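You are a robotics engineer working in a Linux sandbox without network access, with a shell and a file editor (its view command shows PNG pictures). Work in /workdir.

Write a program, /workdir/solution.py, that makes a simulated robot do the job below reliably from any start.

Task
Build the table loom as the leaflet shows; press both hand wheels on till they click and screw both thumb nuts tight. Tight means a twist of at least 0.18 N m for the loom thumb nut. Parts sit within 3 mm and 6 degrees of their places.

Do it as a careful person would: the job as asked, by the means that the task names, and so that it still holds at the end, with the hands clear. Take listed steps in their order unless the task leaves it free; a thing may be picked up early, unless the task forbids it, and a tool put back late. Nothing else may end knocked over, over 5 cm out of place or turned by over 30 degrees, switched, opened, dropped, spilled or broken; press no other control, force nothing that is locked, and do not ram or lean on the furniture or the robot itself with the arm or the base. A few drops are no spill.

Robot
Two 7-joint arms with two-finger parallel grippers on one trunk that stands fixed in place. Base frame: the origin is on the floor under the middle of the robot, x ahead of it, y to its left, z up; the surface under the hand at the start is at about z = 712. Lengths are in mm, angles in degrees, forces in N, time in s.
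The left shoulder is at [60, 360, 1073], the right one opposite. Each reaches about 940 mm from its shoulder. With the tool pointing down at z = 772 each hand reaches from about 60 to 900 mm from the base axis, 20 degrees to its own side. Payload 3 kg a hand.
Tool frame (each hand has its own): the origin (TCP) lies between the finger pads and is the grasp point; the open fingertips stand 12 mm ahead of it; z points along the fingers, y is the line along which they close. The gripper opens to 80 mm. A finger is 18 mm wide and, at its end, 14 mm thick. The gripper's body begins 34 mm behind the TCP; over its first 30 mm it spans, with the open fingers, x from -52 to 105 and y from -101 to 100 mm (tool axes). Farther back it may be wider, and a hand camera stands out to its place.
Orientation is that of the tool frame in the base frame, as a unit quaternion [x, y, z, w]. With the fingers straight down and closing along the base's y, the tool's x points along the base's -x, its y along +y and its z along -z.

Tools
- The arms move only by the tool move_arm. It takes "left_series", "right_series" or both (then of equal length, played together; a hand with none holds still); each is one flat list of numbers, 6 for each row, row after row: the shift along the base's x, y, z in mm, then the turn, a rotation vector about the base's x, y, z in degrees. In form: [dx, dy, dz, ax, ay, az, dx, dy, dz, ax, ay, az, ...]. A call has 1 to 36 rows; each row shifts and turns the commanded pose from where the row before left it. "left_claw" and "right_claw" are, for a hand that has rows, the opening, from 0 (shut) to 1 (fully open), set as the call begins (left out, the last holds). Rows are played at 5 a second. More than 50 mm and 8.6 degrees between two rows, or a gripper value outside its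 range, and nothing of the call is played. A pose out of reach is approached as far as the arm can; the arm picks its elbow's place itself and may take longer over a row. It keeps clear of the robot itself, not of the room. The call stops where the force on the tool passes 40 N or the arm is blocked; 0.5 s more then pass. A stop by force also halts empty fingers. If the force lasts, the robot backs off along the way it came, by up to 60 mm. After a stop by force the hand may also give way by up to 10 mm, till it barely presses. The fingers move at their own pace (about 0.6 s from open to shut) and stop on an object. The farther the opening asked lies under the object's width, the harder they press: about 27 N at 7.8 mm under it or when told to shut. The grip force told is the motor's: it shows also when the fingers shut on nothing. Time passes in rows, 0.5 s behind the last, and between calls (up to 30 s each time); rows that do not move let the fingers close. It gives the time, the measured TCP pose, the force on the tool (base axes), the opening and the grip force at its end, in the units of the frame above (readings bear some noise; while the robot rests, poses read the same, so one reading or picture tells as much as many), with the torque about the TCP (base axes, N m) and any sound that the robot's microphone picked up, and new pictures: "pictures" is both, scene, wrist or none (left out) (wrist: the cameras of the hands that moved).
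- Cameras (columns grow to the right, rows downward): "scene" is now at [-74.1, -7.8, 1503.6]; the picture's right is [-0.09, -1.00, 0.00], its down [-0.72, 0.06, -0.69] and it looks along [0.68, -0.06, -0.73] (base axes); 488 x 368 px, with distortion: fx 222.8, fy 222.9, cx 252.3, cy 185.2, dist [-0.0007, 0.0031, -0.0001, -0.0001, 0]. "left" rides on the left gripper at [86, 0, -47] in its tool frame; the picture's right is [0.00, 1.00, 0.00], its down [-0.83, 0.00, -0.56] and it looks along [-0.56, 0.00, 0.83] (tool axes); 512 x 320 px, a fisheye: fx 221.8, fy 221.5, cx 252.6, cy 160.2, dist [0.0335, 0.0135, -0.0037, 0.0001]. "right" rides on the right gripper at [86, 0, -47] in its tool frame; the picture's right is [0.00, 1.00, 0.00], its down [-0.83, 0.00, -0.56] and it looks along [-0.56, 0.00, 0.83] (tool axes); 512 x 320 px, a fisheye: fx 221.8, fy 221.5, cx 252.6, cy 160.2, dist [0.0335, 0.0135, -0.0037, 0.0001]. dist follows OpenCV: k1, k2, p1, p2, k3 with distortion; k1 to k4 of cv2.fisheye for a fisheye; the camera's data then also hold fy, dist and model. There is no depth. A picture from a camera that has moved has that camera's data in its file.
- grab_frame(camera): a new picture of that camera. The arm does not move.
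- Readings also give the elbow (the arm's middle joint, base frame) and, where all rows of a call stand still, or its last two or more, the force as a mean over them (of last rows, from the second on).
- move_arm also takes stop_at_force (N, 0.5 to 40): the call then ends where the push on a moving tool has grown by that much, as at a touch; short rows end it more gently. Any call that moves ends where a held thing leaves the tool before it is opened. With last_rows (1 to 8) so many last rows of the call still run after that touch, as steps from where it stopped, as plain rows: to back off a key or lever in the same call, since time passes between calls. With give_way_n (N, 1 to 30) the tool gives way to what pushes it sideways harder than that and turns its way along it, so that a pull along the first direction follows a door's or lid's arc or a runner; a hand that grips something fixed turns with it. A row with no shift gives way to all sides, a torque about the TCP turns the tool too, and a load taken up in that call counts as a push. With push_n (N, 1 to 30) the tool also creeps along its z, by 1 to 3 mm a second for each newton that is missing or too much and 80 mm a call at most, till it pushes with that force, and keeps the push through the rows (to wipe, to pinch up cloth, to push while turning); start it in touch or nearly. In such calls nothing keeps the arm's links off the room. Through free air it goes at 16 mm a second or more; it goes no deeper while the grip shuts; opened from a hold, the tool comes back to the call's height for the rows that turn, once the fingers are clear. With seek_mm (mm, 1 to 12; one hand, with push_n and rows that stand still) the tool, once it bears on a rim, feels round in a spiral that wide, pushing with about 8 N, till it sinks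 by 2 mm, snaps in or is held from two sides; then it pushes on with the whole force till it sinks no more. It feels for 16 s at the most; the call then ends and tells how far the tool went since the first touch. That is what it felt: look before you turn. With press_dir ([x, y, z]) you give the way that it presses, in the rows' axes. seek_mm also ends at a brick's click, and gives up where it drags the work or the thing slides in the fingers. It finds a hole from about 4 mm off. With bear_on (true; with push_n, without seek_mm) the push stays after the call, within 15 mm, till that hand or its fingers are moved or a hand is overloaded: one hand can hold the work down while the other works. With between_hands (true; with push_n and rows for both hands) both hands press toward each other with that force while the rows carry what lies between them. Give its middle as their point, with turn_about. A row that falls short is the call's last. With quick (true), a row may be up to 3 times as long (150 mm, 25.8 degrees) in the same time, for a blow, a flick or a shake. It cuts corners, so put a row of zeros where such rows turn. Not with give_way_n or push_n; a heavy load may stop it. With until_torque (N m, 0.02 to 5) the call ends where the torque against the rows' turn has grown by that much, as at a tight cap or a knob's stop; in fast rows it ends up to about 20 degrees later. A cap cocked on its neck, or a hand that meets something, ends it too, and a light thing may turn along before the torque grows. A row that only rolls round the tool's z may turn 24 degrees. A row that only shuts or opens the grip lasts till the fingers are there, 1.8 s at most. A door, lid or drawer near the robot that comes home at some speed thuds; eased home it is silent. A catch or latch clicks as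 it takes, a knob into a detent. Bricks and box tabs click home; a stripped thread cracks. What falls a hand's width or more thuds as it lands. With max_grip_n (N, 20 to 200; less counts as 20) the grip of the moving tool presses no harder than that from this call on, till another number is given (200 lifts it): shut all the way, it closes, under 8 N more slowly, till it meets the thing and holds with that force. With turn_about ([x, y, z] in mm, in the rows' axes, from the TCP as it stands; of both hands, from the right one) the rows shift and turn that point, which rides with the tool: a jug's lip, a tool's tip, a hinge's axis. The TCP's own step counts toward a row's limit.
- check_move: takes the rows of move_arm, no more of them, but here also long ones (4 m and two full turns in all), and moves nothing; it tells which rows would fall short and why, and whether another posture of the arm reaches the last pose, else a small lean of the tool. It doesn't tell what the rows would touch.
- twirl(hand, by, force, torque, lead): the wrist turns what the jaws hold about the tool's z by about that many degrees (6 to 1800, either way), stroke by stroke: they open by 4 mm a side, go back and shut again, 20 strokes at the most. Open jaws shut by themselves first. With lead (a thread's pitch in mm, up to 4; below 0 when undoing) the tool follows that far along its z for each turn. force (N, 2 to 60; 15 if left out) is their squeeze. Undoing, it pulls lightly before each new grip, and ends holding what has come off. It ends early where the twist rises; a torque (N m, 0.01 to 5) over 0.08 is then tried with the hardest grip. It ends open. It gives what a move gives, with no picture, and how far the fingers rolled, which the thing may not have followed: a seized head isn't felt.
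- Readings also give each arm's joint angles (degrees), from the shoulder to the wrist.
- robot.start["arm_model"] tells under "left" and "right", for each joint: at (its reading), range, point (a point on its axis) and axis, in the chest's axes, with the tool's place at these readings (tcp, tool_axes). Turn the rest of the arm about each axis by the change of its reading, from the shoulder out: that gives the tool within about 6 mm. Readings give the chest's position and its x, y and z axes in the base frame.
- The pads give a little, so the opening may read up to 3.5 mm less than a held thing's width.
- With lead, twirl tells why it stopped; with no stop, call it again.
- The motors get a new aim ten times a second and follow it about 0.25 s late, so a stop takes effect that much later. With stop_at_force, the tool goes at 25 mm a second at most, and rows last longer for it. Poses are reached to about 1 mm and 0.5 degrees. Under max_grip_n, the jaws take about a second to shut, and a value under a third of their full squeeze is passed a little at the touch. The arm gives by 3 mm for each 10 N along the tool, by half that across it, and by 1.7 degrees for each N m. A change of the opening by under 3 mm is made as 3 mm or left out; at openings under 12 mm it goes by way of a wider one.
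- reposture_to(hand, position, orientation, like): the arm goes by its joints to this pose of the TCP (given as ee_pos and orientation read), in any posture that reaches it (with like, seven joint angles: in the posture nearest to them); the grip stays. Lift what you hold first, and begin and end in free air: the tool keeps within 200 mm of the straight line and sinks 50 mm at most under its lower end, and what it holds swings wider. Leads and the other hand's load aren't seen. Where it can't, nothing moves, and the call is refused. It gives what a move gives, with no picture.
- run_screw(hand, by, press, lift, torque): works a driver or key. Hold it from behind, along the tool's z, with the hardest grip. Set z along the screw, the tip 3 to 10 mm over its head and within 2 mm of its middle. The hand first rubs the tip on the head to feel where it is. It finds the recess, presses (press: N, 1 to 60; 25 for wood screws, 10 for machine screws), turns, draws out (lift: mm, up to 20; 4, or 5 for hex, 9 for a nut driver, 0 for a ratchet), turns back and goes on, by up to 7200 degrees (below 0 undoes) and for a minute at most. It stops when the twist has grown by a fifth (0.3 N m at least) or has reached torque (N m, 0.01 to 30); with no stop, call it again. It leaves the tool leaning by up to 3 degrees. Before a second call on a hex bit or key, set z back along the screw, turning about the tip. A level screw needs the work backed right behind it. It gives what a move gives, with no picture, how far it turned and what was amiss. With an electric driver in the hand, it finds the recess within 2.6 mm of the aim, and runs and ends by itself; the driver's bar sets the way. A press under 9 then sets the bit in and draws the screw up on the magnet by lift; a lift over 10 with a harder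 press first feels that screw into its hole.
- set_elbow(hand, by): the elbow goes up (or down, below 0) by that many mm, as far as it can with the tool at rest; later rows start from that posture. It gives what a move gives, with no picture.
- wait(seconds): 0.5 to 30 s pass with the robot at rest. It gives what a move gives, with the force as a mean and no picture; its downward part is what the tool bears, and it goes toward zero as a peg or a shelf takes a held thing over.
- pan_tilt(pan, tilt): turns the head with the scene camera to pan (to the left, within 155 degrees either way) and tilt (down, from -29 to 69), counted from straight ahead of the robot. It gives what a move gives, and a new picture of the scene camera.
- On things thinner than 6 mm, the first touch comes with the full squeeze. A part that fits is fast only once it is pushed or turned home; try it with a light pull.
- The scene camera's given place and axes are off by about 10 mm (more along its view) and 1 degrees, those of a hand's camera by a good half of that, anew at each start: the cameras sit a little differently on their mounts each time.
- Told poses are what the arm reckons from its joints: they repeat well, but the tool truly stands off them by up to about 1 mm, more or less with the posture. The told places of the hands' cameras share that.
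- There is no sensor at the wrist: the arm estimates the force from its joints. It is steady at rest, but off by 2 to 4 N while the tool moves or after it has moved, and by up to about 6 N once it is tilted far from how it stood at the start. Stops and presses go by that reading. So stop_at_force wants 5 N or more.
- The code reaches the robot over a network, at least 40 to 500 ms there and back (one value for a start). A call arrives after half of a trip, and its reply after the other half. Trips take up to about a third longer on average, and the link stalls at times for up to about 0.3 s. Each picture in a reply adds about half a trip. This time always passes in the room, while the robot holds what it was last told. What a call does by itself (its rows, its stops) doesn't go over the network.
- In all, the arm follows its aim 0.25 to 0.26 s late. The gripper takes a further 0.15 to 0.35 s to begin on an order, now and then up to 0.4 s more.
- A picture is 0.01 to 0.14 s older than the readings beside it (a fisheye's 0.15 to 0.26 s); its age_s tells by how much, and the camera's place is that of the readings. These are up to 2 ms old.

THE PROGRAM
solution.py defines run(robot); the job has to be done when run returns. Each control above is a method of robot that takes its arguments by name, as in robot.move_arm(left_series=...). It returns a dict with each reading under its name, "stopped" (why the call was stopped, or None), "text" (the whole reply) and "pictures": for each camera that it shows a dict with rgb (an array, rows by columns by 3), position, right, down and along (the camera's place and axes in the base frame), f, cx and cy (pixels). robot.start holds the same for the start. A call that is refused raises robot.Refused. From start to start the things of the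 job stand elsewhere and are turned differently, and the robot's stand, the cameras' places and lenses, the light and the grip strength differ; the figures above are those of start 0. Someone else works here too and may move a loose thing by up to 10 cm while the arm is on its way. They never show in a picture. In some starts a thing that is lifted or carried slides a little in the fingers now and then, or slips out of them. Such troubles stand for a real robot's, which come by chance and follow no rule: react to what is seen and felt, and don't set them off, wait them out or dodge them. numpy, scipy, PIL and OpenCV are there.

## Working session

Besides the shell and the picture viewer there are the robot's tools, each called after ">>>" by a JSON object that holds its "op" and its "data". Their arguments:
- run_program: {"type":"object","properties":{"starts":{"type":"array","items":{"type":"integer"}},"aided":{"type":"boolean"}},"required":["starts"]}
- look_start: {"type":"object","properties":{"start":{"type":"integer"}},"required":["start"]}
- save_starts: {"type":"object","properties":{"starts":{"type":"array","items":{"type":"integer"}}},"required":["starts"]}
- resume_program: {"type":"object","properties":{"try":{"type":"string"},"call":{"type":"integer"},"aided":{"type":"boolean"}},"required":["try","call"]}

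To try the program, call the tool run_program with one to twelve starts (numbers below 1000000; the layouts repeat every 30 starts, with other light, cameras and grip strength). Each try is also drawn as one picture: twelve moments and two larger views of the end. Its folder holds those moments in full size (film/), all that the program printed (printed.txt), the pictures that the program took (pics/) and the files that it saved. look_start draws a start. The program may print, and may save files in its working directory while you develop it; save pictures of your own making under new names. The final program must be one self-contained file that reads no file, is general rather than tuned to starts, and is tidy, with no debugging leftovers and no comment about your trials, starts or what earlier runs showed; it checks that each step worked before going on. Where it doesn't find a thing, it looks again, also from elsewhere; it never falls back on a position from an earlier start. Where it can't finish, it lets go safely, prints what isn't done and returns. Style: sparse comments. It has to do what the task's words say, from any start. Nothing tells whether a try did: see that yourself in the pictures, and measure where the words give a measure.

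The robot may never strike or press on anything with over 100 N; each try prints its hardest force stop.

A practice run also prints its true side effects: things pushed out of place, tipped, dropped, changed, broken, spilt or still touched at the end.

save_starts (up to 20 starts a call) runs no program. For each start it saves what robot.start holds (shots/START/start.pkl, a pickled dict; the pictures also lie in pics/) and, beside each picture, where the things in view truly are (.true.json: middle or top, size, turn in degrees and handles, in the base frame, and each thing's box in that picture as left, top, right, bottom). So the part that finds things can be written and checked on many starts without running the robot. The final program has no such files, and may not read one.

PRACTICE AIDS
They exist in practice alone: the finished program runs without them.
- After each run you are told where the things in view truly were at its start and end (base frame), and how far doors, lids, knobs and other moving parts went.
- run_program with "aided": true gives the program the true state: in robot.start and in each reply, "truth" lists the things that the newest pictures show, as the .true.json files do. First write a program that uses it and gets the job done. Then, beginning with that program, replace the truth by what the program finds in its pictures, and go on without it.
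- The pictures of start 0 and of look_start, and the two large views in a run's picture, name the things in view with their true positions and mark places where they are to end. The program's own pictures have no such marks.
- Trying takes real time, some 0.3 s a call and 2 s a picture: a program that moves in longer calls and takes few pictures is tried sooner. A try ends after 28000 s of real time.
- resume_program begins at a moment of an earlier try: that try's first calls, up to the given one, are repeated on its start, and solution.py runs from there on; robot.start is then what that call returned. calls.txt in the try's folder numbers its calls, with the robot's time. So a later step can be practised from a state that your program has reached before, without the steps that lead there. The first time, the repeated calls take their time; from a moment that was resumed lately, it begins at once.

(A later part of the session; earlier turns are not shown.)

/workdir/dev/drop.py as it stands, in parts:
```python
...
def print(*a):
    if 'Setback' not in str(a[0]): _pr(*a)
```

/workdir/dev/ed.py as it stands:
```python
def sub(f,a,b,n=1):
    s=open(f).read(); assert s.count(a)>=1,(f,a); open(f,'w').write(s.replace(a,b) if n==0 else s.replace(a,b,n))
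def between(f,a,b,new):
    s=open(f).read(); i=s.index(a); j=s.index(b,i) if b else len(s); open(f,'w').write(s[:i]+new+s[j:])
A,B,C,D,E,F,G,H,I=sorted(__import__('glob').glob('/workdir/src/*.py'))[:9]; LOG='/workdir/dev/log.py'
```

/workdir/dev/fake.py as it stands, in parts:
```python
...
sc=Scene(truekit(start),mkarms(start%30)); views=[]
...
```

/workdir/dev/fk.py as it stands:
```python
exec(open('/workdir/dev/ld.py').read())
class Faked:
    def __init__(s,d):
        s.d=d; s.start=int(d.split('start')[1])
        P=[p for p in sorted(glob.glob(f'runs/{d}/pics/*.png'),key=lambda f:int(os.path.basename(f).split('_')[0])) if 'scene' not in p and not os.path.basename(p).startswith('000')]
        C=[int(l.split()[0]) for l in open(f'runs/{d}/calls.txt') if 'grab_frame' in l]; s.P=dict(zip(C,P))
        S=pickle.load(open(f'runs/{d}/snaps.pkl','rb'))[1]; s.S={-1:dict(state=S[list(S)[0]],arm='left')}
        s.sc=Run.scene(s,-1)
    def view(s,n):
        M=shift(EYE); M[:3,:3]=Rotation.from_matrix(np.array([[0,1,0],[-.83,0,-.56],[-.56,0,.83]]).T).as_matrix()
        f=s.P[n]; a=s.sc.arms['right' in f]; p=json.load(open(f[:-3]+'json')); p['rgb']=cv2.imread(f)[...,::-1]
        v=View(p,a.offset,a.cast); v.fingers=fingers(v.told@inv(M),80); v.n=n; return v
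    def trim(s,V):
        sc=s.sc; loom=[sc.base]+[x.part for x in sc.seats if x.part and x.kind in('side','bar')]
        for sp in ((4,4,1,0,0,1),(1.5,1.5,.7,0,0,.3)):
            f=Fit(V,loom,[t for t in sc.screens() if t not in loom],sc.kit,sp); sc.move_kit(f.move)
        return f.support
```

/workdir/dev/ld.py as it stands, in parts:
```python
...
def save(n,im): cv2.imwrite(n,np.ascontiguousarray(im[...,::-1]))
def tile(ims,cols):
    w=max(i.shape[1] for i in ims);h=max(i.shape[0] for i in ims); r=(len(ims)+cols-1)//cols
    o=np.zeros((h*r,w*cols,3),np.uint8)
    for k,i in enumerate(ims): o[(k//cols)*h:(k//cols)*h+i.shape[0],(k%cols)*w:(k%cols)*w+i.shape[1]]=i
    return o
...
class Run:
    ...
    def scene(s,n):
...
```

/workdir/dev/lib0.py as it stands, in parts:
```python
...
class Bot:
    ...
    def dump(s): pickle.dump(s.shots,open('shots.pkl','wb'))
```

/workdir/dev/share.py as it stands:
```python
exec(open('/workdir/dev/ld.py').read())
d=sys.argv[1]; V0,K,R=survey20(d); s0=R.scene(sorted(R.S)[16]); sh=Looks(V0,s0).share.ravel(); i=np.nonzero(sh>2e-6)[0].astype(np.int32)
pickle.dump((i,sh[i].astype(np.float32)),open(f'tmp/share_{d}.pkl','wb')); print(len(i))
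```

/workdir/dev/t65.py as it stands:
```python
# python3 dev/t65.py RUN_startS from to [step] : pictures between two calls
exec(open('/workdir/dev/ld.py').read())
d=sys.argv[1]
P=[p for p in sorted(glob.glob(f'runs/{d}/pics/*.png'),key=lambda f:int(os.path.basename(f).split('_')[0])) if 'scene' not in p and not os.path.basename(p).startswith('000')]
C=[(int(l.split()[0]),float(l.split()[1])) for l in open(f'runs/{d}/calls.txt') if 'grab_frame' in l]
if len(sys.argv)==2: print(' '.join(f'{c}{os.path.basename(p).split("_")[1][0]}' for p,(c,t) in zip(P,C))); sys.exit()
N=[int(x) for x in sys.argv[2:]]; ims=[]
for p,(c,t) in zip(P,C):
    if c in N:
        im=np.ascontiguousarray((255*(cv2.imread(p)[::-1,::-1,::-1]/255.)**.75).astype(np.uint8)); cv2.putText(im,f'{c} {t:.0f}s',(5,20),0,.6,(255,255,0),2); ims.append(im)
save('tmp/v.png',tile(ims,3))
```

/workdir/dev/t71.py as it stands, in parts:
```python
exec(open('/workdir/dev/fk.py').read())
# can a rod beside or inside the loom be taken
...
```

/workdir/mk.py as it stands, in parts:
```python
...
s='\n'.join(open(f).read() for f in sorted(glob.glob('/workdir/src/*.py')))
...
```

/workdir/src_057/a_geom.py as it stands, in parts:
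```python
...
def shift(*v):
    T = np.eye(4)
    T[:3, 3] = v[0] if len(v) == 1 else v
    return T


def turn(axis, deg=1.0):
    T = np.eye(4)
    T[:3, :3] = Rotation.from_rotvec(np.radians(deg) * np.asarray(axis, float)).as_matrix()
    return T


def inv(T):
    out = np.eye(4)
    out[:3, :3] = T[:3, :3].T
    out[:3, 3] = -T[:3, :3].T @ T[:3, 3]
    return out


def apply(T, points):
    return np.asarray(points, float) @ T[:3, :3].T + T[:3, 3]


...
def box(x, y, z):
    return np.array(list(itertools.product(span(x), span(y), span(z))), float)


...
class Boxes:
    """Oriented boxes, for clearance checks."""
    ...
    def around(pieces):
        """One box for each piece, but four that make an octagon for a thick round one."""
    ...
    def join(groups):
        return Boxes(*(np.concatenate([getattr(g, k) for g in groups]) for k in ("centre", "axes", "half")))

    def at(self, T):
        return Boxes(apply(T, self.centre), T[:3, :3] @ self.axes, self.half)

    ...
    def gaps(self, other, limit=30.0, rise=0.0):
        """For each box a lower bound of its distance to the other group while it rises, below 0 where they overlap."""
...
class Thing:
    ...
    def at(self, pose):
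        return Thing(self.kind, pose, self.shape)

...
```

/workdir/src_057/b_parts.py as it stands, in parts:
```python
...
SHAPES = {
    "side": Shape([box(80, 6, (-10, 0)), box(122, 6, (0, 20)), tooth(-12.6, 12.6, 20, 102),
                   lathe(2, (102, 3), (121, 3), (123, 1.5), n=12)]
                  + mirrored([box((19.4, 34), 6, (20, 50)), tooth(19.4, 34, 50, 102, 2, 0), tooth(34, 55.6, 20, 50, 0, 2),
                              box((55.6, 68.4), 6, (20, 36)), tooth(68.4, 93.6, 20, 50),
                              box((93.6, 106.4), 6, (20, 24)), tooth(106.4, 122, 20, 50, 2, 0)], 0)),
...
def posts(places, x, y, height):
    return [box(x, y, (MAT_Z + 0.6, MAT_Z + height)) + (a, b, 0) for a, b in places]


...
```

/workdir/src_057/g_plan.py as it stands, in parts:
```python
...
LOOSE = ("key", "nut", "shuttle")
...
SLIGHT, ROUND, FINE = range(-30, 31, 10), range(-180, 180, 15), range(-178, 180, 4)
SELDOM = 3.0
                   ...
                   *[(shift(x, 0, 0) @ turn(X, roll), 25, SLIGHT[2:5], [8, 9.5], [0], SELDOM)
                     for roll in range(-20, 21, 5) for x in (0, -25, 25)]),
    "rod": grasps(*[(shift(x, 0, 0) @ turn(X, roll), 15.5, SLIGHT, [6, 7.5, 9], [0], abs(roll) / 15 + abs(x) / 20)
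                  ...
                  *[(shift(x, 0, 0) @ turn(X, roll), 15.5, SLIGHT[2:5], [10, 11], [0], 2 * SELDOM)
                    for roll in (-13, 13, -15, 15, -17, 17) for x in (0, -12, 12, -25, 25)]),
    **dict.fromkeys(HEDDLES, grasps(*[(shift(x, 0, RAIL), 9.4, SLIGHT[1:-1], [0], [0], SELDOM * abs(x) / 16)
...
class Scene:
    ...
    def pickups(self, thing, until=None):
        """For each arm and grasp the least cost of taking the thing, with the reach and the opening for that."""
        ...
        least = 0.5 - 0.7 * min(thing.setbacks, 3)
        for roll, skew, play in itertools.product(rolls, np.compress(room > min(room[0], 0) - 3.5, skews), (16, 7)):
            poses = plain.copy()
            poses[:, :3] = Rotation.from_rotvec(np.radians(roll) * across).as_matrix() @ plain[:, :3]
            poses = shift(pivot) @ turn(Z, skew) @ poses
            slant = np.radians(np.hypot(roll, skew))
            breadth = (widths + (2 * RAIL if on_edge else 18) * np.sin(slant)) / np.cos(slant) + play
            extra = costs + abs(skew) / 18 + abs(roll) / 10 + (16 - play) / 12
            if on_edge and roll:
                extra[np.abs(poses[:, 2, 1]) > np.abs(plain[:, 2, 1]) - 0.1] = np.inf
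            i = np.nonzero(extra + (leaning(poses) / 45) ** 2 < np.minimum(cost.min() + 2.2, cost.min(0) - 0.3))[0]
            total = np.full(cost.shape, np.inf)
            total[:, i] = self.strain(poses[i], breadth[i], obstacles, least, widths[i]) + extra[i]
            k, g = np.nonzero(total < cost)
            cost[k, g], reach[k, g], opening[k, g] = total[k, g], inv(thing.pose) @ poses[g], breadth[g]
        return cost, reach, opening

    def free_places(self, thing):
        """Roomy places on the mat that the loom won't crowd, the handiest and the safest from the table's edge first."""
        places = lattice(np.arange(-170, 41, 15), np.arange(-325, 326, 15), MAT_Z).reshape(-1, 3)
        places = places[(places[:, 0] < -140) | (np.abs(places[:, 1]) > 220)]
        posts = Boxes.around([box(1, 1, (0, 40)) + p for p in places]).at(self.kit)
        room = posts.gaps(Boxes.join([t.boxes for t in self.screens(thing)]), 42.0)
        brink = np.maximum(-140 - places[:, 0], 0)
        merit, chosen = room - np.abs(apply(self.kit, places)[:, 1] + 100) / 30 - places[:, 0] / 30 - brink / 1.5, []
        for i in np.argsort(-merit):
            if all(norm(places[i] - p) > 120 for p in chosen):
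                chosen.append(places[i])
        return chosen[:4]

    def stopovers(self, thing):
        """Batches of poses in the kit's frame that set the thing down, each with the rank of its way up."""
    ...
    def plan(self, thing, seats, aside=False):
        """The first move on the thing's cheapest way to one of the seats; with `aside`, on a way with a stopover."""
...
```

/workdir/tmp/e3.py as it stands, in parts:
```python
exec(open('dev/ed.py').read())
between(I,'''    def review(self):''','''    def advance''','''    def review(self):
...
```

View /workdir/tmp/v1.png

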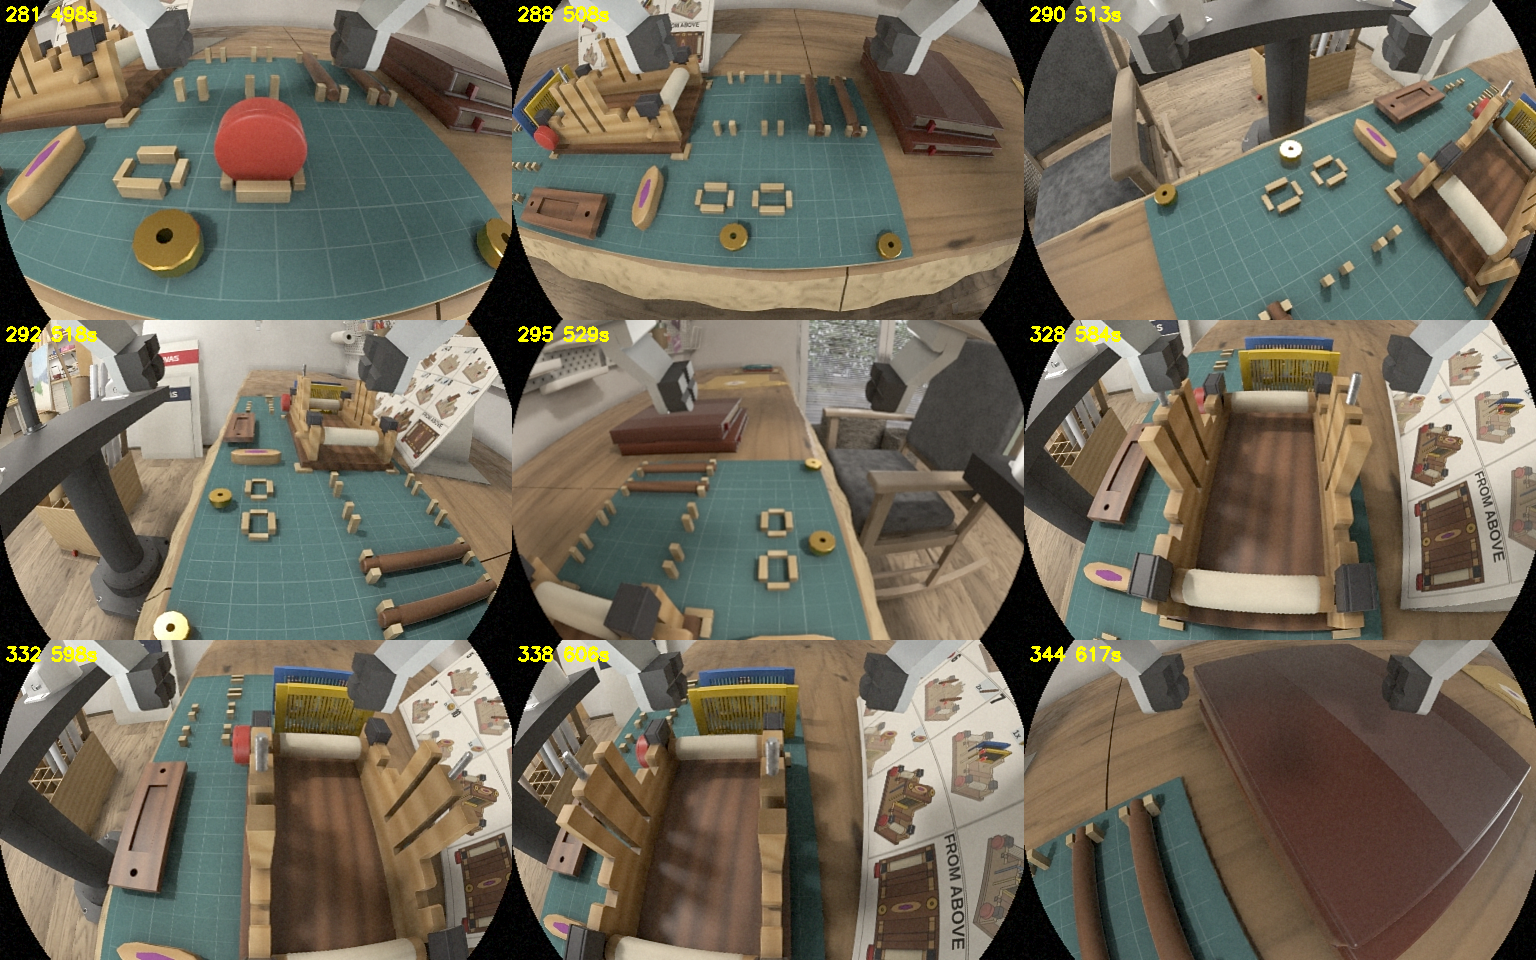

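View /workdir/tmp/v.png

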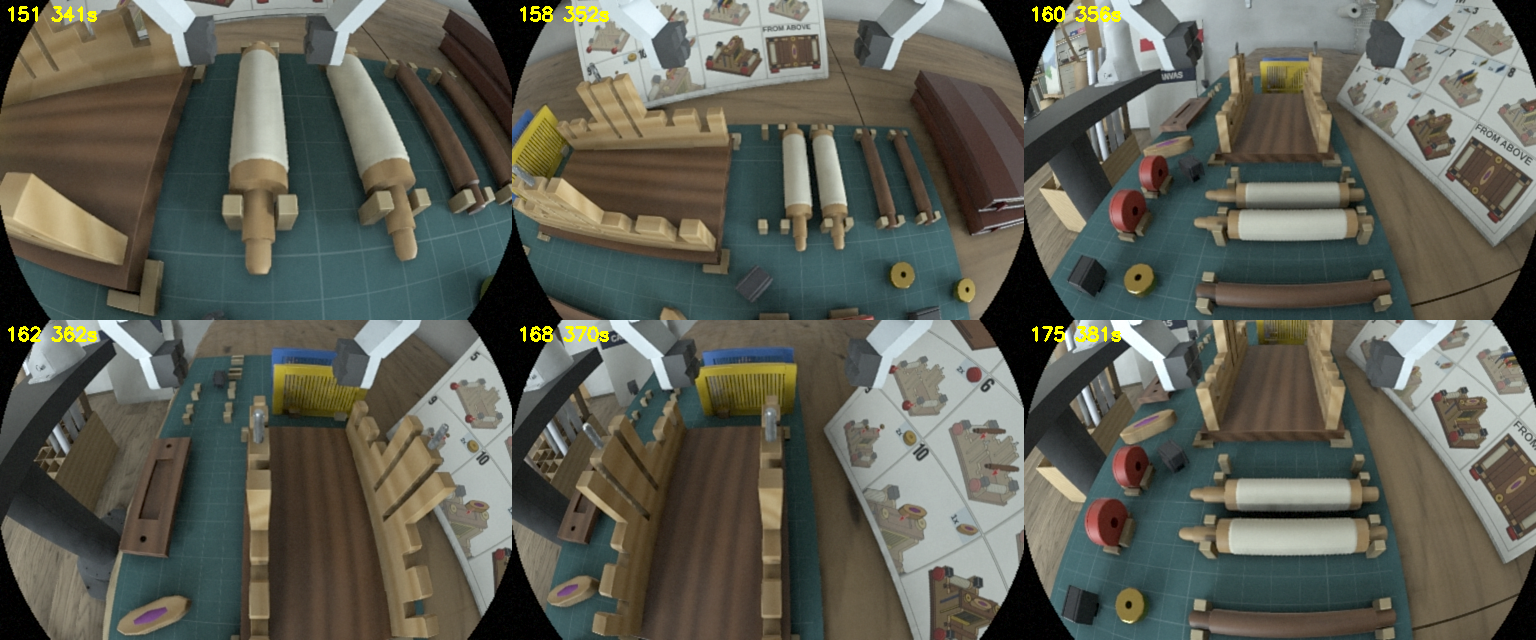

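```bash
cd /workdir && export OMP_NUM_THREADS=1 OPENBLAS_NUM_THREADS=1 && python3 - <<'EOF'
exec(open('dev/ed.py').read())
sub(G,'''                     for roll in range(-20, 21, 5) for x in (0, -25, 25)]),''','''                     for roll in range(-20, 21, 5) for x in (0, -25, 25)],
                   *[(shift(x, 0, 0), 12, SLIGHT, [1, 4], [0], 3 * SELDOM + abs(x) / 10) for x in (-66, -70, -74.5, 63)]),''')
sub(G,'''                    for roll in (-13, 13, -15, 15, -17, 17) for x in (0, -12, 12, -25, 25)]),''','''                    for roll in (-13, 13, -15, 15, -17, 17) for x in (0, -12, 12, -25, 25)],
                  *[(shift(x, 0, 0), 12, SLIGHT, [6, 8], [0], 3 * SELDOM) for x in (-63, 63)]),''')
sub(G,'''            if on_edge and roll:
''','''            if skew:
                extra[np.abs(holds[:, 0, 3]) > 50] = np.inf
            if on_edge and roll:
''')
EOF
cat mk.py; sed -n 1,200p dev/log.py | grep -n "resume\|RESUME\|STOP\|stop" | head -30
python3 dev/fake.py 057_start267 175 2
cat > dev/t74.py <<'EOF'
exec(open('/workdir/dev/fk.py').read())
F=Faked('057_start267'); sc=F.sc
print([(t.kind,apply(inv(sc.kit),t.middle).round().tolist()) for t in sc.parts if t.kind in LOOSE])
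B=[t for t in sc.parts if t.kind=='beam']
for y,x,yaw in ((-199,21,0),(-203,21,0),(-207,21,0),(-199,30,0),(-199,12,0),(-265,20,0),(-200,5,180)):
    B[0].pose=sc.kit@shift(x,y,-1.2)@turn(Z,yaw)
    for th in B:
        for sb in (0,2):
            th.setbacks=sb; t=time.time(); m=sc.plan(th,[sc.seats[2]])
            print(x,y,B.index(th),sb,m and (round(m.cost,1),m.arm.name,m.hold[:3,3].round(1).tolist(),m.hold[:3,2].round(2).tolist(),round(m.opening,1),str(m.seat),m.goal[:2,3].round().tolist(),bool(m.handover)),round(time.time()-t,1),flush=True)
            if m: break
EOF
python3 dev/t74.py
```

```text
# python3 mk.py [final] [stop=word] [resume=run:call] [extra=file]
import sys,glob,pickle,base64
a=dict((x+'=').split('=')[:2] for x in sys.argv[1:])
s='\n'.join(open(f).read() for f in sorted(glob.glob('/workdir/src/*.py')))
if 'final' not in a:
    R=None
    if 'resume' in a:
        d,n=a['resume'].split(':'); st=pickle.load(open(f'/workdir/runs/{d}/snaps.pkl','rb'))[1]
        import os,numpy as np
        fn=f'/workdir/tmp/share_{d}.pkl'
        if not os.path.exists(fn): os.system(f'python3 /workdir/dev/share.py {d}')
        st[int(n)]['share']=pickle.load(open(fn,'rb'))
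        R=base64.b64encode(pickle.dumps((int(n),st[int(n)]))).decode()
    s+='\nSTOP=%r\nRESUME=%r\nPOPS=%s\n'%(a.get('stop'),R,a.get('pops',0))+open('/workdir/dev/am.py').read()+open('/workdir/dev/log.py').read()
    if 'extra' in a: s+=open(a['extra']).read()
open('/workdir/solution.py','w').write(s); compile(s,'s','exec')
32:    extra=[l for l in r.get('text','').split('\n') if l and not l.startswith(('time','left_','right_','chest','head','left joint','right joint','stops so far','picture','truth'))]
35:        if extra or 'stop_at_force' in k or D.verbose:
128:    if STOP and STOP in str(seat): raise KeyboardInterrupt
156:    if RESUME: robot.start.setdefault('arm_model',AM)
158:    if RESUME:
160:        D.n,S=pickle.loads(base64.b64decode(RESUME)); restore(self,S); self.survey=lambda:None; self.link.pops=POPS
8 0.5618529781727837 [ 715.49 -109.15  732.75]
8 0.6612630276160258 [ 715.24 -110.39  733.15]
[('key', [-94.0, -160.0, -1.0]), ('key', [-85.0, 184.0, -1.0]), ('key', [-216.0, 268.0, -7.0]), ('key', [-128.0, 250.0, 2.0]), ('nut', [-127.0, -370.0, -7.0]), ('nut', [-109.0, 2.0, -8.0]), ('shuttle', [-107.0, -69.0, -6.0])]
21 -199 0 0 None 0.8
21 -199 0 2 None 0.7
21 -199 1 0 (np.float64(22.1), 'right', [-74.5, 0.0, 4.0], [0.0, 0.0, -1.0], np.float64(28.0), 'None', [-140.0, -310.0], False) 1.1
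21 -203 0 0 None 1.4
21 -203 0 2 None 1.4
21 -203 1 0 (np.float64(22.9), 'right', [-74.5, 0.0, 4.0], [0.0, 0.0, -1.0], np.float64(19.0), 'None', [-140.0, -310.0], False) 1.0
21 -207 0 0 None 1.4
21 -207 0 2 None 1.4
21 -207 1 0 None 0.7
21 -207 1 2 None 0.7
30 -199 0 0 None 0.8
30 -199 0 2 (np.float64(21.2), 'right', [63.0, 0.0, 4.0], [0.0, 0.0, -1.0], np.float64(28.0), 'None', [-140.0, -310.0], False) 1.1
30 -199 1 0 (np.float64(22.1), 'right', [-74.5, 0.0, 4.0], [0.0, 0.0, -1.0], np.float64(28.0), 'None', [-140.0, -310.0], False) 1.0
12 -199 0 0 (np.float64(12.4), 'right', [25.0, 2.5, 9.2], [0.0, -0.26, -0.97], np.float64(40.2), 'None', [-140.0, -310.0], False) 2.4
12 -199 1 0 (np.float64(22.1), 'right', [-74.5, 0.0, 4.0], [0.0, 0.0, -1.0], np.float64(28.0), 'None', [-140.0, -310.0], False) 1.1
20 -265 0 0 (np.float64(24.2), 'right', [-74.5, 0.0, 4.0], [0.0, 0.0, -1.0], np.float64(19.0), 'None', [-140.0, -310.0], False) 1.6
20 -265 1 0 (np.float64(24.2), 'right', [-74.5, 0.0, 4.0], [0.0, 0.0, -1.0], np.float64(19.0), 'None', [-140.0, -310.0], False) 1.0
5 -200 0 0 None 0.8
5 -200 0 2 None 1.2
5 -200 1 0 None 0.7
5 -200 1 2 (np.float64(23.4), 'right', [-74.5, 0.0, 4.0], [0.0, 0.0, -1.0], np.float64(19.0), 'None', [-140.0, -310.0], False) 1.0
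```

```bash
cd /workdir && export OMP_NUM_THREADS=1 OPENBLAS_NUM_THREADS=1 && cat > dev/t75.py <<'EOF'
exec(open('/workdir/dev/ld.py').read())
f='runs/057_start267/snaps.pkl'; L,S=pickle.load(open(f,'rb')); s=S[175]; K=s['kit']; P=s['parts']; first=True
for i,(kind,pose,sure,h) in enumerate(P):
    p=apply(inv(K),pose[:3,3])
    if kind=='beam' and first: P[i]=(kind,K@shift(21,-199,-1.2),False,0); first=False
    if kind=='key' and abs(p[1]-184)<10: P[i]=(kind,K@shift(-140,-306,-1),False,1)
    if kind=='shuttle': P[i]=(kind,K@shift(-153,-101,-6)@turn(Z,30),False,1)
pickle.dump((L,S),open(f,'wb'))
EOF
python3 dev/t75.py && python3 mk.py stop=key resume=057_start267:175 && sed -n 174,177p runs/057_start267/calls.txt
```

```text
174 380.4 s move_arm
175 380.7 s grab_frame
176 385.1 s move_arm
177 385.3 s grab_frame
```

>>> {"op": "resume_program", "data": {"try": "057_start267", "call": 175}}

```text
start 267: the program ran to its end; ended at 543 s after 78 calls; force stops 0; side effects: none; picture: runs/058_start267/film.png
truly, at the start (base frame, mm): loom side middle [665.0, 235.0, 784.0], turned 0.0 degrees; loom side middle [665.0, 175.0, 784.0], turned 0.0 degrees; loom beam middle [727.0, -285.0, 731.0], turned -90.0 degrees; loom rod middle [735.0, -405.0, 726.0], turned -90.0 degrees; blue heddle middle [740.0, 115.0, 757.0], turned -90.0 degrees; loom beam middle [727.0, -345.0, 731.0], turned -90.0 degrees; loom rod middle [735.0, -455.0, 726.0], turned -90.0 degrees; yellow heddle middle [740.0, 60.0, 757.0], turned -90.0 degrees; bearing key middle [587.0, 137.0, 731.0], turned 89.0 degrees; bearing key middle [630.0, 73.0, 731.0], turned -2.0 degrees; bearing key middle [499.0, 157.0, 725.0], turned -58.0 degrees; bearing key middle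 [622.0, -269.0, 731.0], turned 139.0 degrees; loom top bar middle [543.0, -80.0, 731.0], turned 0.0 degrees; loom shuttle middle [608.0, -178.0, 726.0], turned 167.0 degrees; loom hand wheel middle [580.0, -284.0, 738.0], turned -90.0 degrees; loom thumb nut middle [588.0, -480.0, 724.0], turned -29.0 degrees
truly, at the end (base frame, mm): loom side middle [775.0, -111.0, 788.0], turned 90.0 degrees; loom side middle [655.0, -110.0, 788.0], turned -90.0 degrees; loom beam middle [728.0, -309.0, 731.0], turned 90.0 degrees; loom rod middle [735.0, -405.0, 726.0], turned -90.0 degrees; blue heddle middle [740.0, 115.0, 757.0], turned -90.0 degrees; loom beam middle [727.0, -344.0, 731.0], turned -90.0 degrees; loom rod middle [735.0, -455.0, 726.0], turned -90.0 degrees; yellow heddle middle [740.0, 60.0, 757.0], turned -90.0 degrees; bearing key middle [587.0, 137.0, 731.0], turned 89.0 degrees; bearing key middle [575.0, -416.0, 731.0], turned 90.0 degrees; bearing key middle [499.0, 157.0, 725.0], turned -58.0 degrees; bearing key middle [622.0, -269.0, 731.0], turned 139.0 degrees; loom top bar middle [543.0, -80.0, 731.0], turned 0.0 degrees; loom shuttle middle [562.0, -211.0, 726.0], turned 120.0 degrees; loom hand wheel middle [580.0, -284.0, 738.0], turned -90.0 degrees; loom thumb nut middle [588.0, -480.0, 724.0], turned -29.0 degrees
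Setback: no way to take the beam.
Setback: no way to take the beam.
Setback: no way to take the beam.
Setback: no way to take the beam.
Setback: no way to take the beam.
Setback: no way to take the beam.
Setback: no way to take the beam.
Setback: no way to take the beam.
Setback: no way to take the beam.
Setback: no way to take the beam.
Setback: no way to take the beam.
Setback: no way to take the beam.
Setback: no way to take the beam.
Setback: no way to take the beam.
Setback: no way to take the beam.
Setback: no way to take the beam.
Setback: no way to take the beam.
Setback: no way to take the beam.
Setback: no way to take the beam.
Setback: no way to take the beam.
Not done: left beam, right beam, far left key, near left key, far right key, near right key, left wheel, right wheel, left rod, right rod, blue heddle, yellow heddle, bar, far nut, near nut, shuttle.
```

```bash
cd /workdir && export OMP_NUM_THREADS=1 OPENBLAS_NUM_THREADS=1 && sed -n '/^class Run/,$p' dev/ld.py | head -40; cat > dev/t76.py <<'EOF'
exec(open('/workdir/dev/ld.py').read())
R=Run('058_start267'); k=sorted(R.S)[-1] if isinstance(R.S,dict) else -1
sc=R.scene(k)
B=[t for t in sc.parts if t.kind=='beam']
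for th in B:
    T=inv(sc.kit)@th.pose; print(T[:3,3].round(1),T[:3,0].round(3),T[:3,2].round(3))
    th.setbacks=3; c,r,o=sc.pickups(th); print(' pick',c.min())
    print([(l,len(g)) for l,g in sc.stopovers(th)],np.round(sc.free_places(th)))
EOF
python3 dev/t76.py
```

```text
class Run:
    def __init__(s,d):
        s.d='runs/'+d; s.S={x['n']:x for x in pickle.load(open(s.d+'/snaps.pkl','rb'))[0]}; s.start=int(d.split('start')[1])
        P=sorted(glob.glob(s.d+'/pics/*.png'),key=lambda f:int(os.path.basename(f).split('_')[0])); P=[p for p in P if 'scene' not in p and not os.path.basename(p).startswith('000')]
        s.P=dict(zip(sorted(s.S),P[len(P)-len(s.S):]))
    def view(s,n):
        x=s.S[n]; p=json.load(open(s.P[n][:-3]+'json')); p['rgb']=cv2.imread(s.P[n])[...,::-1]
        o,c,l,h,T,w=x['state']['arms'][x['arm']=='right']; v=View(p,o,c,fingers(T,w)); v.n=n; v.tool=T; v.width=w; v.arm=x['arm']; return v
    def scene(s,n):
        S=s.S[n]['state']; sc=Scene(S['kit'],mkarms(s.start%30)); sc.parts=[]
        for k,p,su,h in S['parts']: t=Thing(k,p); t.sure=su; t.handled=h; sc.parts.append(t)
        sc.room=[Thing(k,p,Shape(pc,500 if k=='table' else 50)) for k,p,pc in S['room']]
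        for x,(i,d,p) in zip(sc.seats,S['seats']): x.part=None if i is None else sc.parts[i]; x.done=d; x.pose=p
        for a,(o,c,l,h,T,w) in zip(sc.arms,S['arms']):
            a.offset=o; a.cast=c; a.load=None if l is None else sc.parts[l]; a.hold=h; a.aim=T
            if a.load: a.load.pose=T@inv(h)
        sc.arm=sc.arms[s.S[n]['arm']=='right']; return sc
def truekit(n): return shift(715,-110-{4:100,13:100,21:100,23:50}.get(n%30,0),732)
def survey20(d):
    R=Run(d); N=sorted(R.S); n1=N[16]; S=R.S[n1]['state']; V=[]
    for n in N[:16]:
        x=R.S[n]; p=json.load(open(R.P[n][:-3]+'json')); p['rgb']=cv2.imread(R.P[n])[...,::-1]
        k=x['arm']=='right'; o,c=S['arms'][k][:2]; T,w=x['state']['arms'][k][4:]; v=View(p,o,c,fingers(T,w)); v.n=n; V.append(v)
    return V,S['kit'],R
[  21.2 -198.7   -1. ] [1. 0. 0.] [-0.   -0.02  1.  ]
 pick inf
[(0, 0), (0, 0), (0, 0), (0, 0)] [[ -50.  290.  -14.]
 [ -80. -280.  -14.]
 [-170.  305.  -14.]
 [-155.  125.  -14.]]
[  20.  -234.5   -0.9] [ 1.  0. -0.] [ 0.   -0.01  1.  ]
 pick 17.359140413865063
[(0, 0), (0, 0), (0, 0), (0, 0)] [[ -50.  290.  -14.]
 [ -80. -250.  -14.]
 [-170.  305.  -14.]
 [  40. -235.  -14.]]
```

```bash
cd /workdir && export OMP_NUM_THREADS=1 OPENBLAS_NUM_THREADS=1 && python3 - <<'EOF'
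exec(open('dev/ed.py').read())
sub(G,'''        posts = Boxes.around([box(1, 1, (0, 40)) + p for p in places]).at(self.kit)
        room = posts.gaps(Boxes.join([t.boxes for t in self.screens(thing)]), 42.0)
''','''        length = thing.shape.radius - 5 if thing.shape.radius > 50 else 1
        screens = Boxes.join([t.boxes for t in self.screens(thing)])
        room = np.max([Boxes.around([box(x, y, (0, 40)) + p for p in places]).at(self.kit).gaps(screens, 42.0)
                       for x, y in {(length, 1), (1, length)}], 0)
''')
EOF
cat > dev/t76.py <<'EOF'
exec(open('/workdir/dev/ld.py').read())
print({k:round(s.radius) for k,s in SHAPES.items()})
R=Run('058_start267'); sc=R.scene(sorted(R.S)[-1])
B=[t for t in sc.parts if t.kind=='beam']
def show(m): print(m and (round(m.cost,1),m.arm.name,m.hold[:3,3].round(1).tolist(),m.hold[:3,2].round(2).tolist(),round(m.opening,1),str(m.seat),m.goal[:2,3].round().tolist(),m.goal[:3,0].round(1).tolist(),bool(m.handover)))
th=B[1]; th.setbacks=0
print([(l,len(g)) for l,g in sc.stopovers(th)],np.round(sc.free_places(th)).tolist())
t=time.time(); m=sc.plan(th,[sc.seats[2]]); show(m); print(time.time()-t)
th.pose=sc.kit@m.goal; th.handled=1; show(sc.plan(th,[sc.seats[2]]))
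th.pose=sc.kit@sc.seats[2].pose; sc.seats[2].part=th; show(sc.plan(B[0],[sc.seats[3]]))
EOF
python3 dev/t76.py
```

```text
{'side': 135, 'beam': 76, 'rod': 67, 'blue heddle': 77, 'yellow heddle': 77, 'key': 20, 'wheel': 21, 'bar': 79, 'nut': 14, 'shuttle': 38}
[(0, 2), (0, 2), (0, 0), (0, 0)] [[-80.0, -310.0, -14.0], [-65.0, 230.0, -14.0], [40.0, -265.0, -14.0], [-155.0, -55.0, -14.0]]
(np.float64(35.6), 'right', [-74.5, 0.0, 4.0], [0.0, 0.0, -1.0], np.float64(28.0), 'None', [-80.0, -310.0], [0.0, 1.0, 0.0], False)
0.8229331970214844
(np.float64(2.7), 'right', [-0.0, 0.0, 6.0], [0.0, 0.0, -1.0], np.float64(32.0), 'left beam', [0.0, 100.0], [1.0, 0.0, 0.0], False)
(np.float64(1.2), 'right', [-0.0, 0.0, 6.0], [0.0, 0.0, -1.0], np.float64(41.0), 'right beam', [0.0, -100.0], [1.0, 0.0, 0.0], False)
```

```bash
cd /workdir && python3 mk.py stop=key resume=057_start267:175
```

```text
(no output)
```

>>> {"op": "resume_program", "data": {"try": "057_start267", "call": 175}}

```text
start 267: the program ran to its end; ended at 579 s after 117 calls; force stops 0; side effects: none; picture: runs/059_start267/film.png
truly, at the start (base frame, mm): loom side middle [665.0, 235.0, 784.0], turned 0.0 degrees; loom side middle [665.0, 175.0, 784.0], turned 0.0 degrees; loom beam middle [727.0, -285.0, 731.0], turned -90.0 degrees; loom rod middle [735.0, -405.0, 726.0], turned -90.0 degrees; blue heddle middle [740.0, 115.0, 757.0], turned -90.0 degrees; loom beam middle [727.0, -345.0, 731.0], turned -90.0 degrees; loom rod middle [735.0, -455.0, 726.0], turned -90.0 degrees; yellow heddle middle [740.0, 60.0, 757.0], turned -90.0 degrees; bearing key middle [587.0, 137.0, 731.0], turned 89.0 degrees; bearing key middle [630.0, 73.0, 731.0], turned -2.0 degrees; bearing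 key middle [499.0, 157.0, 725.0], turned -58.0 degrees; bearing key middle [622.0, -269.0, 731.0], turned 139.0 degrees; loom top bar middle [543.0, -80.0, 731.0], turned 0.0 degrees; loom shuttle middle [608.0, -178.0, 726.0], turned 167.0 degrees; loom hand wheel middle [580.0, -284.0, 738.0], turned -90.0 degrees; loom thumb nut middle [588.0, -480.0, 724.0], turned -29.0 degrees
truly, at the end (base frame, mm): loom side middle [775.0, -110.0, 788.0], turned 90.0 degrees; loom side middle [655.0, -110.0, 788.0], turned -90.0 degrees; loom beam middle [708.0, -10.0, 762.0], turned 90.0 degrees; loom rod middle [735.0, -404.0, 726.0], turned -90.0 degrees; blue heddle middle [740.0, 115.0, 757.0], turned -90.0 degrees; loom beam middle [709.0, -211.0, 762.0], turned -90.0 degrees; loom rod middle [735.0, -455.0, 726.0], turned -90.0 degrees; yellow heddle middle [740.0, 60.0, 757.0], turned -90.0 degrees; bearing key middle [587.0, 137.0, 731.0], turned 89.0 degrees; bearing key middle [575.0, -416.0, 731.0], turned 90.0 degrees; bearing key middle [499.0, 157.0, 725.0], turned -58.0 degrees; bearing key middle [622.0, -269.0, 731.0], turned 139.0 degrees; loom top bar middle [543.0, -80.0, 731.0], turned 0.0 degrees; loom shuttle middle [562.0, -211.0, 726.0], turned 120.0 degrees; loom hand wheel middle [580.0, -284.0, 738.0], turned -90.0 degrees; loom thumb nut middle [588.0, -480.0, 724.0], turned -29.0 degrees
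Setback: no way to take the beam.
Setback: no way to take the beam.
Setback: the beam is not as last seen.
Setback: lost the beam.
Setback: no grip on the beam.
Setback: no grip on the beam.
```

```bash
cd /workdir && cut -c1-200 runs/059_start267/log.txt | head -70; export OMP_NUM_THREADS=1; python3 dev/t65.py 059_start267
```

```text
 175  380.7 kit [715.2 -110.4 733.1] yaw -0.09 by [715.2 -110.4 733.1]
 175  380.7 ===== left beam cpu 1
 175  380.7 carry beam[12.8 -199.0 -1.2] (left beam)
 175  380.7  inspect beam[12.8 -199.0 -1.2]
 177  382.2   kit [715.6 -110.3 733.4] yaw -0.17 by [0.3 0.1 0.2]
 177  382.2   track beam (v177) mark 1.70 [0.0 0.1 0.2 -0.4 -0.0 0.1] 
 179  386.8   kit [715.4 -110.7 733.2] yaw -0.14 by [-0.2 -0.4 -0.1]
 179  386.8   track beam (v177,v179) mark 1.59 [-0.0 0.4 0.5 -1.8 0.0 0.1] 
 179  386.8  inspect -> beam[12.7 -198.6 -0.7] up[-0.0 0.0 1.0]
 179  386.8  plan -> NONE
 179  386.8  slide_heddles beam[12.7 -198.6 -0.7]
 179  386.8  !! TROUBLE no way to take the beam
 179  386.8 ===== left beam cpu 3
 179  386.8 carry beam[12.7 -198.6 -0.7] (left beam)
 179  386.8  inspect beam[12.7 -198.6 -0.7]
 181  390.2   kit [715.5 -110.7 733.2] yaw -0.19 by [0.2 0.0 -0.0]
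 181  390.2   track beam (v181) mark 1.60 [0.1 -0.3 -0.8 -0.4 -0.1 0.1] 
 183  394.8   kit [715.6 -110.5 733.3] yaw -0.21 by [0.1 0.2 0.1]
 183  394.8   track beam (v181,v183) mark 1.61 [0.0 -0.2 -0.3 0.5 0.1 0.0] 
 183  394.8  inspect -> beam[12.7 -198.9 -1.1] up[-0.0 0.0 1.0]
 183  394.8  plan -> NONE
 183  394.8  slide_heddles beam[12.7 -198.9 -1.1]
 183  394.8  !! TROUBLE no way to take the beam
 183  394.8 ===== left beam cpu 5
 183  394.8 carry beam[11.7 -235.0 -1.0] (left beam)
 183  394.8  plan -> r c35.5 w12 o28 pick(l0 y0 m42) put(l0 y89 m43) hold[-74.5 0.0 4.0] ('stage', [-80.0, -310.0, -1.0], 0)
 183  394.8  grasp beam[11.7 -235.0 -1.0] move
 185  400.7   kit [715.0 -110.7 733.3] yaw -0.13 by [-0.6 -0.1 -0.0]
 185  400.7   track beam (v185) mark 1.13 [0.1 0.8 -0.1 0.0 0.4 0.1] 
 187  404.6   . move_arm r [659.8 -345.0 736.0] F [0.8 -2.0 -0.1] T 0.04 w 27.9 
 189  407.8  . move_arm r [659.8 -344.7 761.3] F [2.5 -2.0 -1.4] T 0.03 w 11.1 
 189  407.8  set_down right [-80.0 -310.0 -1.3]
 189  407.8   put right [-80.0 -310.0 -1.3] [0.0 0.0 25.0] exact=False
 192  412.0    kit [716.0 -110.5 733.2] yaw -0.15 by [0.9 0.2 -0.0]
 192  412.0    gauge beam v192 marks 0.91 0.83 0.92 [-0.0 -0.4 0.6 0.0 0.3 0.1]   
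 194  413.9    kit [715.9 -110.3 733.5] yaw -0.17 by [-0.1 0.2 0.3]
 194  413.9    gauge beam v194 marks 0.94 0.87 0.94 [-0.2 0.2 -0.5 -0.0 -0.2 -0.0]   
 195  417.4     . move_arm r [635.3 -495.4 731.2] F [2.2 -2.7 3.8] T 0.15 w 11.1 
 195  417.4    lower -> True miss[0.9 -0.2 -4.5 -0.2 -0.3 -0.1]
 197  420.8 ===== left beam cpu 6
 197  420.8 carry beam[-80.0 -318.3 -1.3] (left beam)
 197  420.8  plan -> r c2.7 w25 o32 pick(l0 y89 m45) put(l0 y0 m22) hold[-0.0 0.0 6.0] left beam
 197  420.8  grasp beam[-80.0 -318.3 -1.3] move
 201  424.8   kit [715.5 -110.2 733.4] yaw -0.11 by [-0.4 0.1 -0.1]
 201  424.8   track beam (v201) mark 0.25 [2.3 1.2 -0.0 -0.0 0.0 0.4] 
 201  424.8   !! TROUBLE the beam is not as last seen
 201  424.8 ===== left beam cpu 7
 201  424.8 carry beam[-80.0 -318.3 -1.3] (left beam)
 201  424.8  inspect beam[-80.0 -318.3 -1.3]
 203  427.3   kit [715.2 -110.2 733.2] yaw -0.06 by [-0.3 0.1 -0.2]
 203  427.3   track beam (v203) mark 0.34 [1.1 0.9 0.1 0.3 0.0 1.8] 
 205  431.9   kit [715.2 -110.6 733.2] yaw -0.09 by [0.0 -0.4 0.0]
 205  431.9   track beam (v203,v205) mark 0.35 [3.5 -0.0 -0.2 0.9 0.1 4.4] 
 205  431.9   !! TROUBLE lost the beam
 205  431.9 ===== left beam cpu 7
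 205  431.9 search beam beam[-80.0 -318.3 -1.3]
 207  433.9  kit [715.3 -110.7 732.9] yaw -0.17 by [0.1 -0.2 -0.3]
 209  438.2  kit [715.6 -110.0 733.1] yaw -0.19 by [0.3 0.7 0.2]
 209  438.2  home_in (v209,v207) beam[-79.8 -318.9 2.8] beam[-67.5 -318.4 -1.2] mark 1.46 
 209  438.2  home_in (v207,v209) beam[11.5 -234.8 -0.9] beam[12.5 -211.3 4.7] mark 0.81 
 209  438.2  home_in (v209,v207) beam[-79.8 -333.9 2.8] beam[-67.5 -318.4 -1.2] mark 1.48 
 209  438.2  home_in (v207,v209) beam[-79.9 -303.9 2.8] beam[-67.5 -318.4 -1.2] mark 1.47 
 209  438.2  home_in (v207,v209) beam[-3.5 -234.8 -0.9] beam[1.1 -214.5 6.6] mark 0.76 
 209  438.2  home_in (v207,v209) beam[26.5 -234.8 -1.0] beam[19.8 -201.4 -0.5] mark 1.06 
 209  438.2  home_in (v207,v209) beam[-69.2 -316.9 3.1] beam[-67.5 -318.4 -1.3] mark 1.47 
 209  438.2  home_in (v207,v209) beam[-73.6 -316.1 9.1] beam[-67.5 -318.4 -1.3] mark 1.48 
 209  438.2  home_in (v207,v209) beam[-67.4 -296.9 4.8] beam[-64.6 -302.5 -1.6] mark 1.37 
 209  438.2  home_in (v207,v209) beam[-66.3 -300.6 2.4] beam[-64.6 -302.5 -1.7] mark 1.38 
 209  438.2  home_in (v207,v209) beam[-68.8 -300.7 5.6] beam[-64.6 -302.5 -1.7] mark 1.36 
 209  438.2  home_in (v207,v209) beam[-71.9 -312.5 7.8] beam[-67.6 -318.5 -1.1] mark 1.40 
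3r 5r 7r 9r 11r 13r 15r 17r 20r 22r 24r 26r 28r 30r 32r 34r 36r 40r 44r 52r 54r 62r 64r 66r 68r 70r 77r 79r 85r 87r 89r 95r 97r
```

```bash
cd /workdir && cut -c1-200 runs/059_start267/log.txt | sed -n '71,200p' | grep -v "home_in\|kit \[" | head -70; export OMP_NUM_THREADS=1; cat > dev/t77.py <<'EOF'
exec(open('/workdir/dev/ld.py').read())
R=Run(sys.argv[1]); ims=[]
for n in map(int,sys.argv[2:]):
    im=np.ascontiguousarray((255*(cv2.imread(R.P[n])[::-1,::-1,::-1]/255.)**.75).astype(np.uint8)); cv2.putText(im,str(n),(5,20),0,.6,(255,255,0),2); ims.append(im)
save('tmp/v.png',tile(ims,3))
EOF
python3 dev/t77.py 059_start267 185 192 194 201 203 209
```

```text
 209  438.2  adopt -> True 1.48beam[-67.5 -318.4 -1.3] 1.48beam[-67.5 -318.4 -1.2] 1.47beam[-67.5 -318.4 -1.2] 1.47beam[-67.5 -318.4 -1.3]
 209  438.2 carry beam[-67.5 -318.4 -1.3] (left beam)
 209  438.2  inspect beam[-67.5 -318.4 -1.3]
 211  443.2   track beam (v211) mark 1.61 [0.2 0.7 -0.3 0.3 0.1 -0.1] 
 213  447.8   track beam (v211,v213) mark 1.57 [0.4 0.9 -0.2 0.5 3.1 -0.2] 
 213  447.8  inspect -> beam[-67.0 -317.5 -1.5] up[-0.0 -0.0 1.0]
 213  447.8  plan -> r c7.2 w25 o45 pick(l12 y80 m38) put(l0 y0 m23) hold[-0.0 0.0 9.5] left beam
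 213  447.8  grasp beam[-67.0 -317.5 -1.5] move
 216  455.1   track beam (v216) mark 1.59 [-0.2 -0.2 -0.1 0.3 -0.1 0.1] 
 218  458.9   . move_arm r [647.4 -418.9 750.5] F [1.7 -2.4 0.8] T 0.2 w 44.9 stopped in row 8 (right hand): touch
 220  461.1   . move_arm r [647.4 -419.1 750.7] F [2.6 -1.7 0.7] T 0.12 w 44.9 stopped in row 3 (right hand): touch
 222  463.5   . move_arm r [647.4 -419.0 750.8] F [2.0 -2.0 1.2] T 0.08 w 44.9 stopped in row 3 (right hand): touch
 225  466.6   !! TROUBLE no grip on the beam
 225  466.6 ===== left beam cpu 12
 225  466.6 carry beam[-67.2 -317.7 -1.6] (left beam)
 225  466.6  inspect beam[-67.2 -317.7 -1.6]
 228  469.5   track beam (v228) mark 1.62 [0.1 0.1 -0.3 0.1 0.2 -0.0] 
 230  474.1   track beam (v228,v230) mark 1.57 [0.4 -0.0 -0.2 0.4 3.1 -0.0] 
 230  474.1  inspect -> beam[-66.9 -317.7 -1.8] up[-0.0 0.0 1.0]
 230  474.1  plan -> r c7.0 w25 o45 pick(l14 y-98 m39) put(l9 y179 m28) hold[-1.6 0.0 9.4] left beam
 230  474.1  grasp beam[-66.9 -317.7 -1.8] move
 233  479.0   track beam (v233) mark 1.48 [-0.5 -0.6 0.0 0.3 -0.0 -0.0] 
 235  482.9   . move_arm r [646.1 -421.9 749.9] F [1.2 -2.2 2.5] T 0.16 w 45.1 stopped in row 8 (right hand): touch
 237  485.4   . move_arm r [646.0 -421.8 750.0] F [1.8 -3.8 3.8] T 0.18 w 44.9 stopped in row 4 (right hand): touch
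 239  487.8   . move_arm r [646.0 -422.3 749.5] F [1.1 -1.8 2.0] T 0.1 w 45.1 stopped in row 3 (right hand): touch
 242  490.9   !! TROUBLE no grip on the beam
 242  490.9 ===== left beam cpu 14
 242  490.9 carry beam[12.7 -198.9 -1.1] (left beam)
 242  490.9  inspect beam[12.7 -198.9 -1.1]
 245  494.4   track beam (v245) mark 1.79 [-0.0 -1.1 -0.5 -0.1 0.1 -0.4] 
 247  499.0   track beam (v245,v247) mark 1.81 [-0.2 -1.0 -0.4 -0.2 0.0 -0.4] 
 247  499.0  inspect -> beam[12.5 -199.9 -1.5] up[-0.0 0.0 1.0]
 247  499.0  plan -> r c1.6 w25 o41 pick(l0 y0 m32) put(l0 y0 m22) hold[-0.0 0.0 6.0] left beam
 247  499.0  grasp beam[12.5 -199.9 -1.5] move
 249  502.3   track beam (v249) mark 1.58 [0.5 -0.1 -0.2 0.0 -0.1 -0.0] 
 251  506.1   . move_arm r [736.6 -310.3 737.0] F [1.4 -1.5 1.4] T 0.14 w 41.0 
 253  509.2  . move_arm r [736.1 -309.9 761.6] F [2.5 -1.5 -1.2] T -0.05 w 24.4 
 253  509.2  put right [0.0 100.0 30.0] [0.0 0.0 36.0]
 257  515.6   gauge beam v257 marks 0.93 0.86 0.95 [0.5 0.7 -0.8 -0.0 0.2 -0.0]   
 259  517.7   gauge beam v259 marks 0.97 0.88 0.98 [-0.6 -0.6 0.3 0.0 0.0 -0.0]   
 261  523.1    . move_arm r [716.1 -10.4 768.4] F [2.2 -2.3 2.0] T 0.2 w 24.4 stopped in row 14 (right hand): touch
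 261  523.1   lower -> True miss[0.4 0.5 -0.1 -0.0 0.0 -0.0]
 264  526.2   track beam (v264) mark 0.95 [0.3 0.6 -0.4 0.0 -0.0 -0.1] 
 264  526.2   track beam (v264) mark 0.95 [0.4 0.6 -0.7 -0.0 -0.1 -0.1] 
 264  526.2  shows_seated -> True
 264  526.2 ===== right beam cpu 15
 264  526.2 carry beam[-67.3 -318.3 -1.8] (right beam)
 264  526.2  inspect beam[-67.3 -318.3 -1.8]
 268  532.7   track beam (v268) mark 1.60 [0.3 0.4 0.1 0.4 0.3 0.3] 
 270  537.3   track beam (v268,v270) mark 1.62 [-0.1 0.2 0.4 -0.1 0.3 -0.0] 
 270  537.3  inspect -> beam[-67.4 -318.1 -1.4] up[-0.0 -0.0 1.0]
 270  537.3  plan -> r c6.8 w25 o49 pick(l14 y-80 m37) put(l14 y179 m31) hold[-23.4 1.6 9.2] right beam
 270  537.3  grasp beam[-67.4 -318.1 -1.4] move
 273  546.4   track beam (v273) mark 1.45 [0.1 -0.0 -0.0 0.3 -0.0 0.1] 
 275  550.2   . move_arm r [648.1 -442.4 740.2] F [1.7 -0.9 1.6] T 0.05 w 49.0 
 277  553.8  . move_arm r [647.8 -442.6 764.9] F [1.5 -1.7 0.8] T -0.09 w 24.4 
 277  553.8  put right [0.0 -100.0 30.0] [0.0 0.0 36.0]
 281  564.2   gauge beam v281 marks 0.96 0.43 1.02 [-1.4 -0.4 -1.6 -0.1 4.2 -0.4]   
 283  566.3   gauge beam v283 marks 0.88 0.59 1.03 [3.7 -0.2 -0.7 0.0 -0.3 -0.0]   
 285  568.0   gauge beam v285 marks 0.99 0.43 1.05 [-3.4 0.2 0.8 -0.0 0.2 -0.0]   
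 287  569.7   gauge beam v287 marks 0.98 0.58 0.94 [-0.0 0.1 0.0 -0.0 0.1 0.1]   
 288  574.1    . move_arm r [694.4 -208.8 771.7] F [0.4 -2.5 0.9] T 0.02 w 24.4 stopped in row 15 (right hand): touch
 289  575.5    . move_arm r [694.2 -208.6 771.7] F [0.8 -1.9 -0.1] T 0.02 w 24.2 stopped in row 3 (right hand): touch
 289  575.5   lower -> True miss[0.7 0.3 0.6 0.0 0.1 0.0]
 292  579.0   track beam (v292) mark 0.85 [0.6 -0.5 -0.0 0.0 -0.2 -0.0] 
 292  579.0   track beam (v292) mark 0.82 [2.2 -0.8 2.6 0.0 -0.8 -0.2] 
 292  579.0  shows_seated -> True
 292  579.0 ===== far left key cpu 18
 292  579.0 END cpu 18
```

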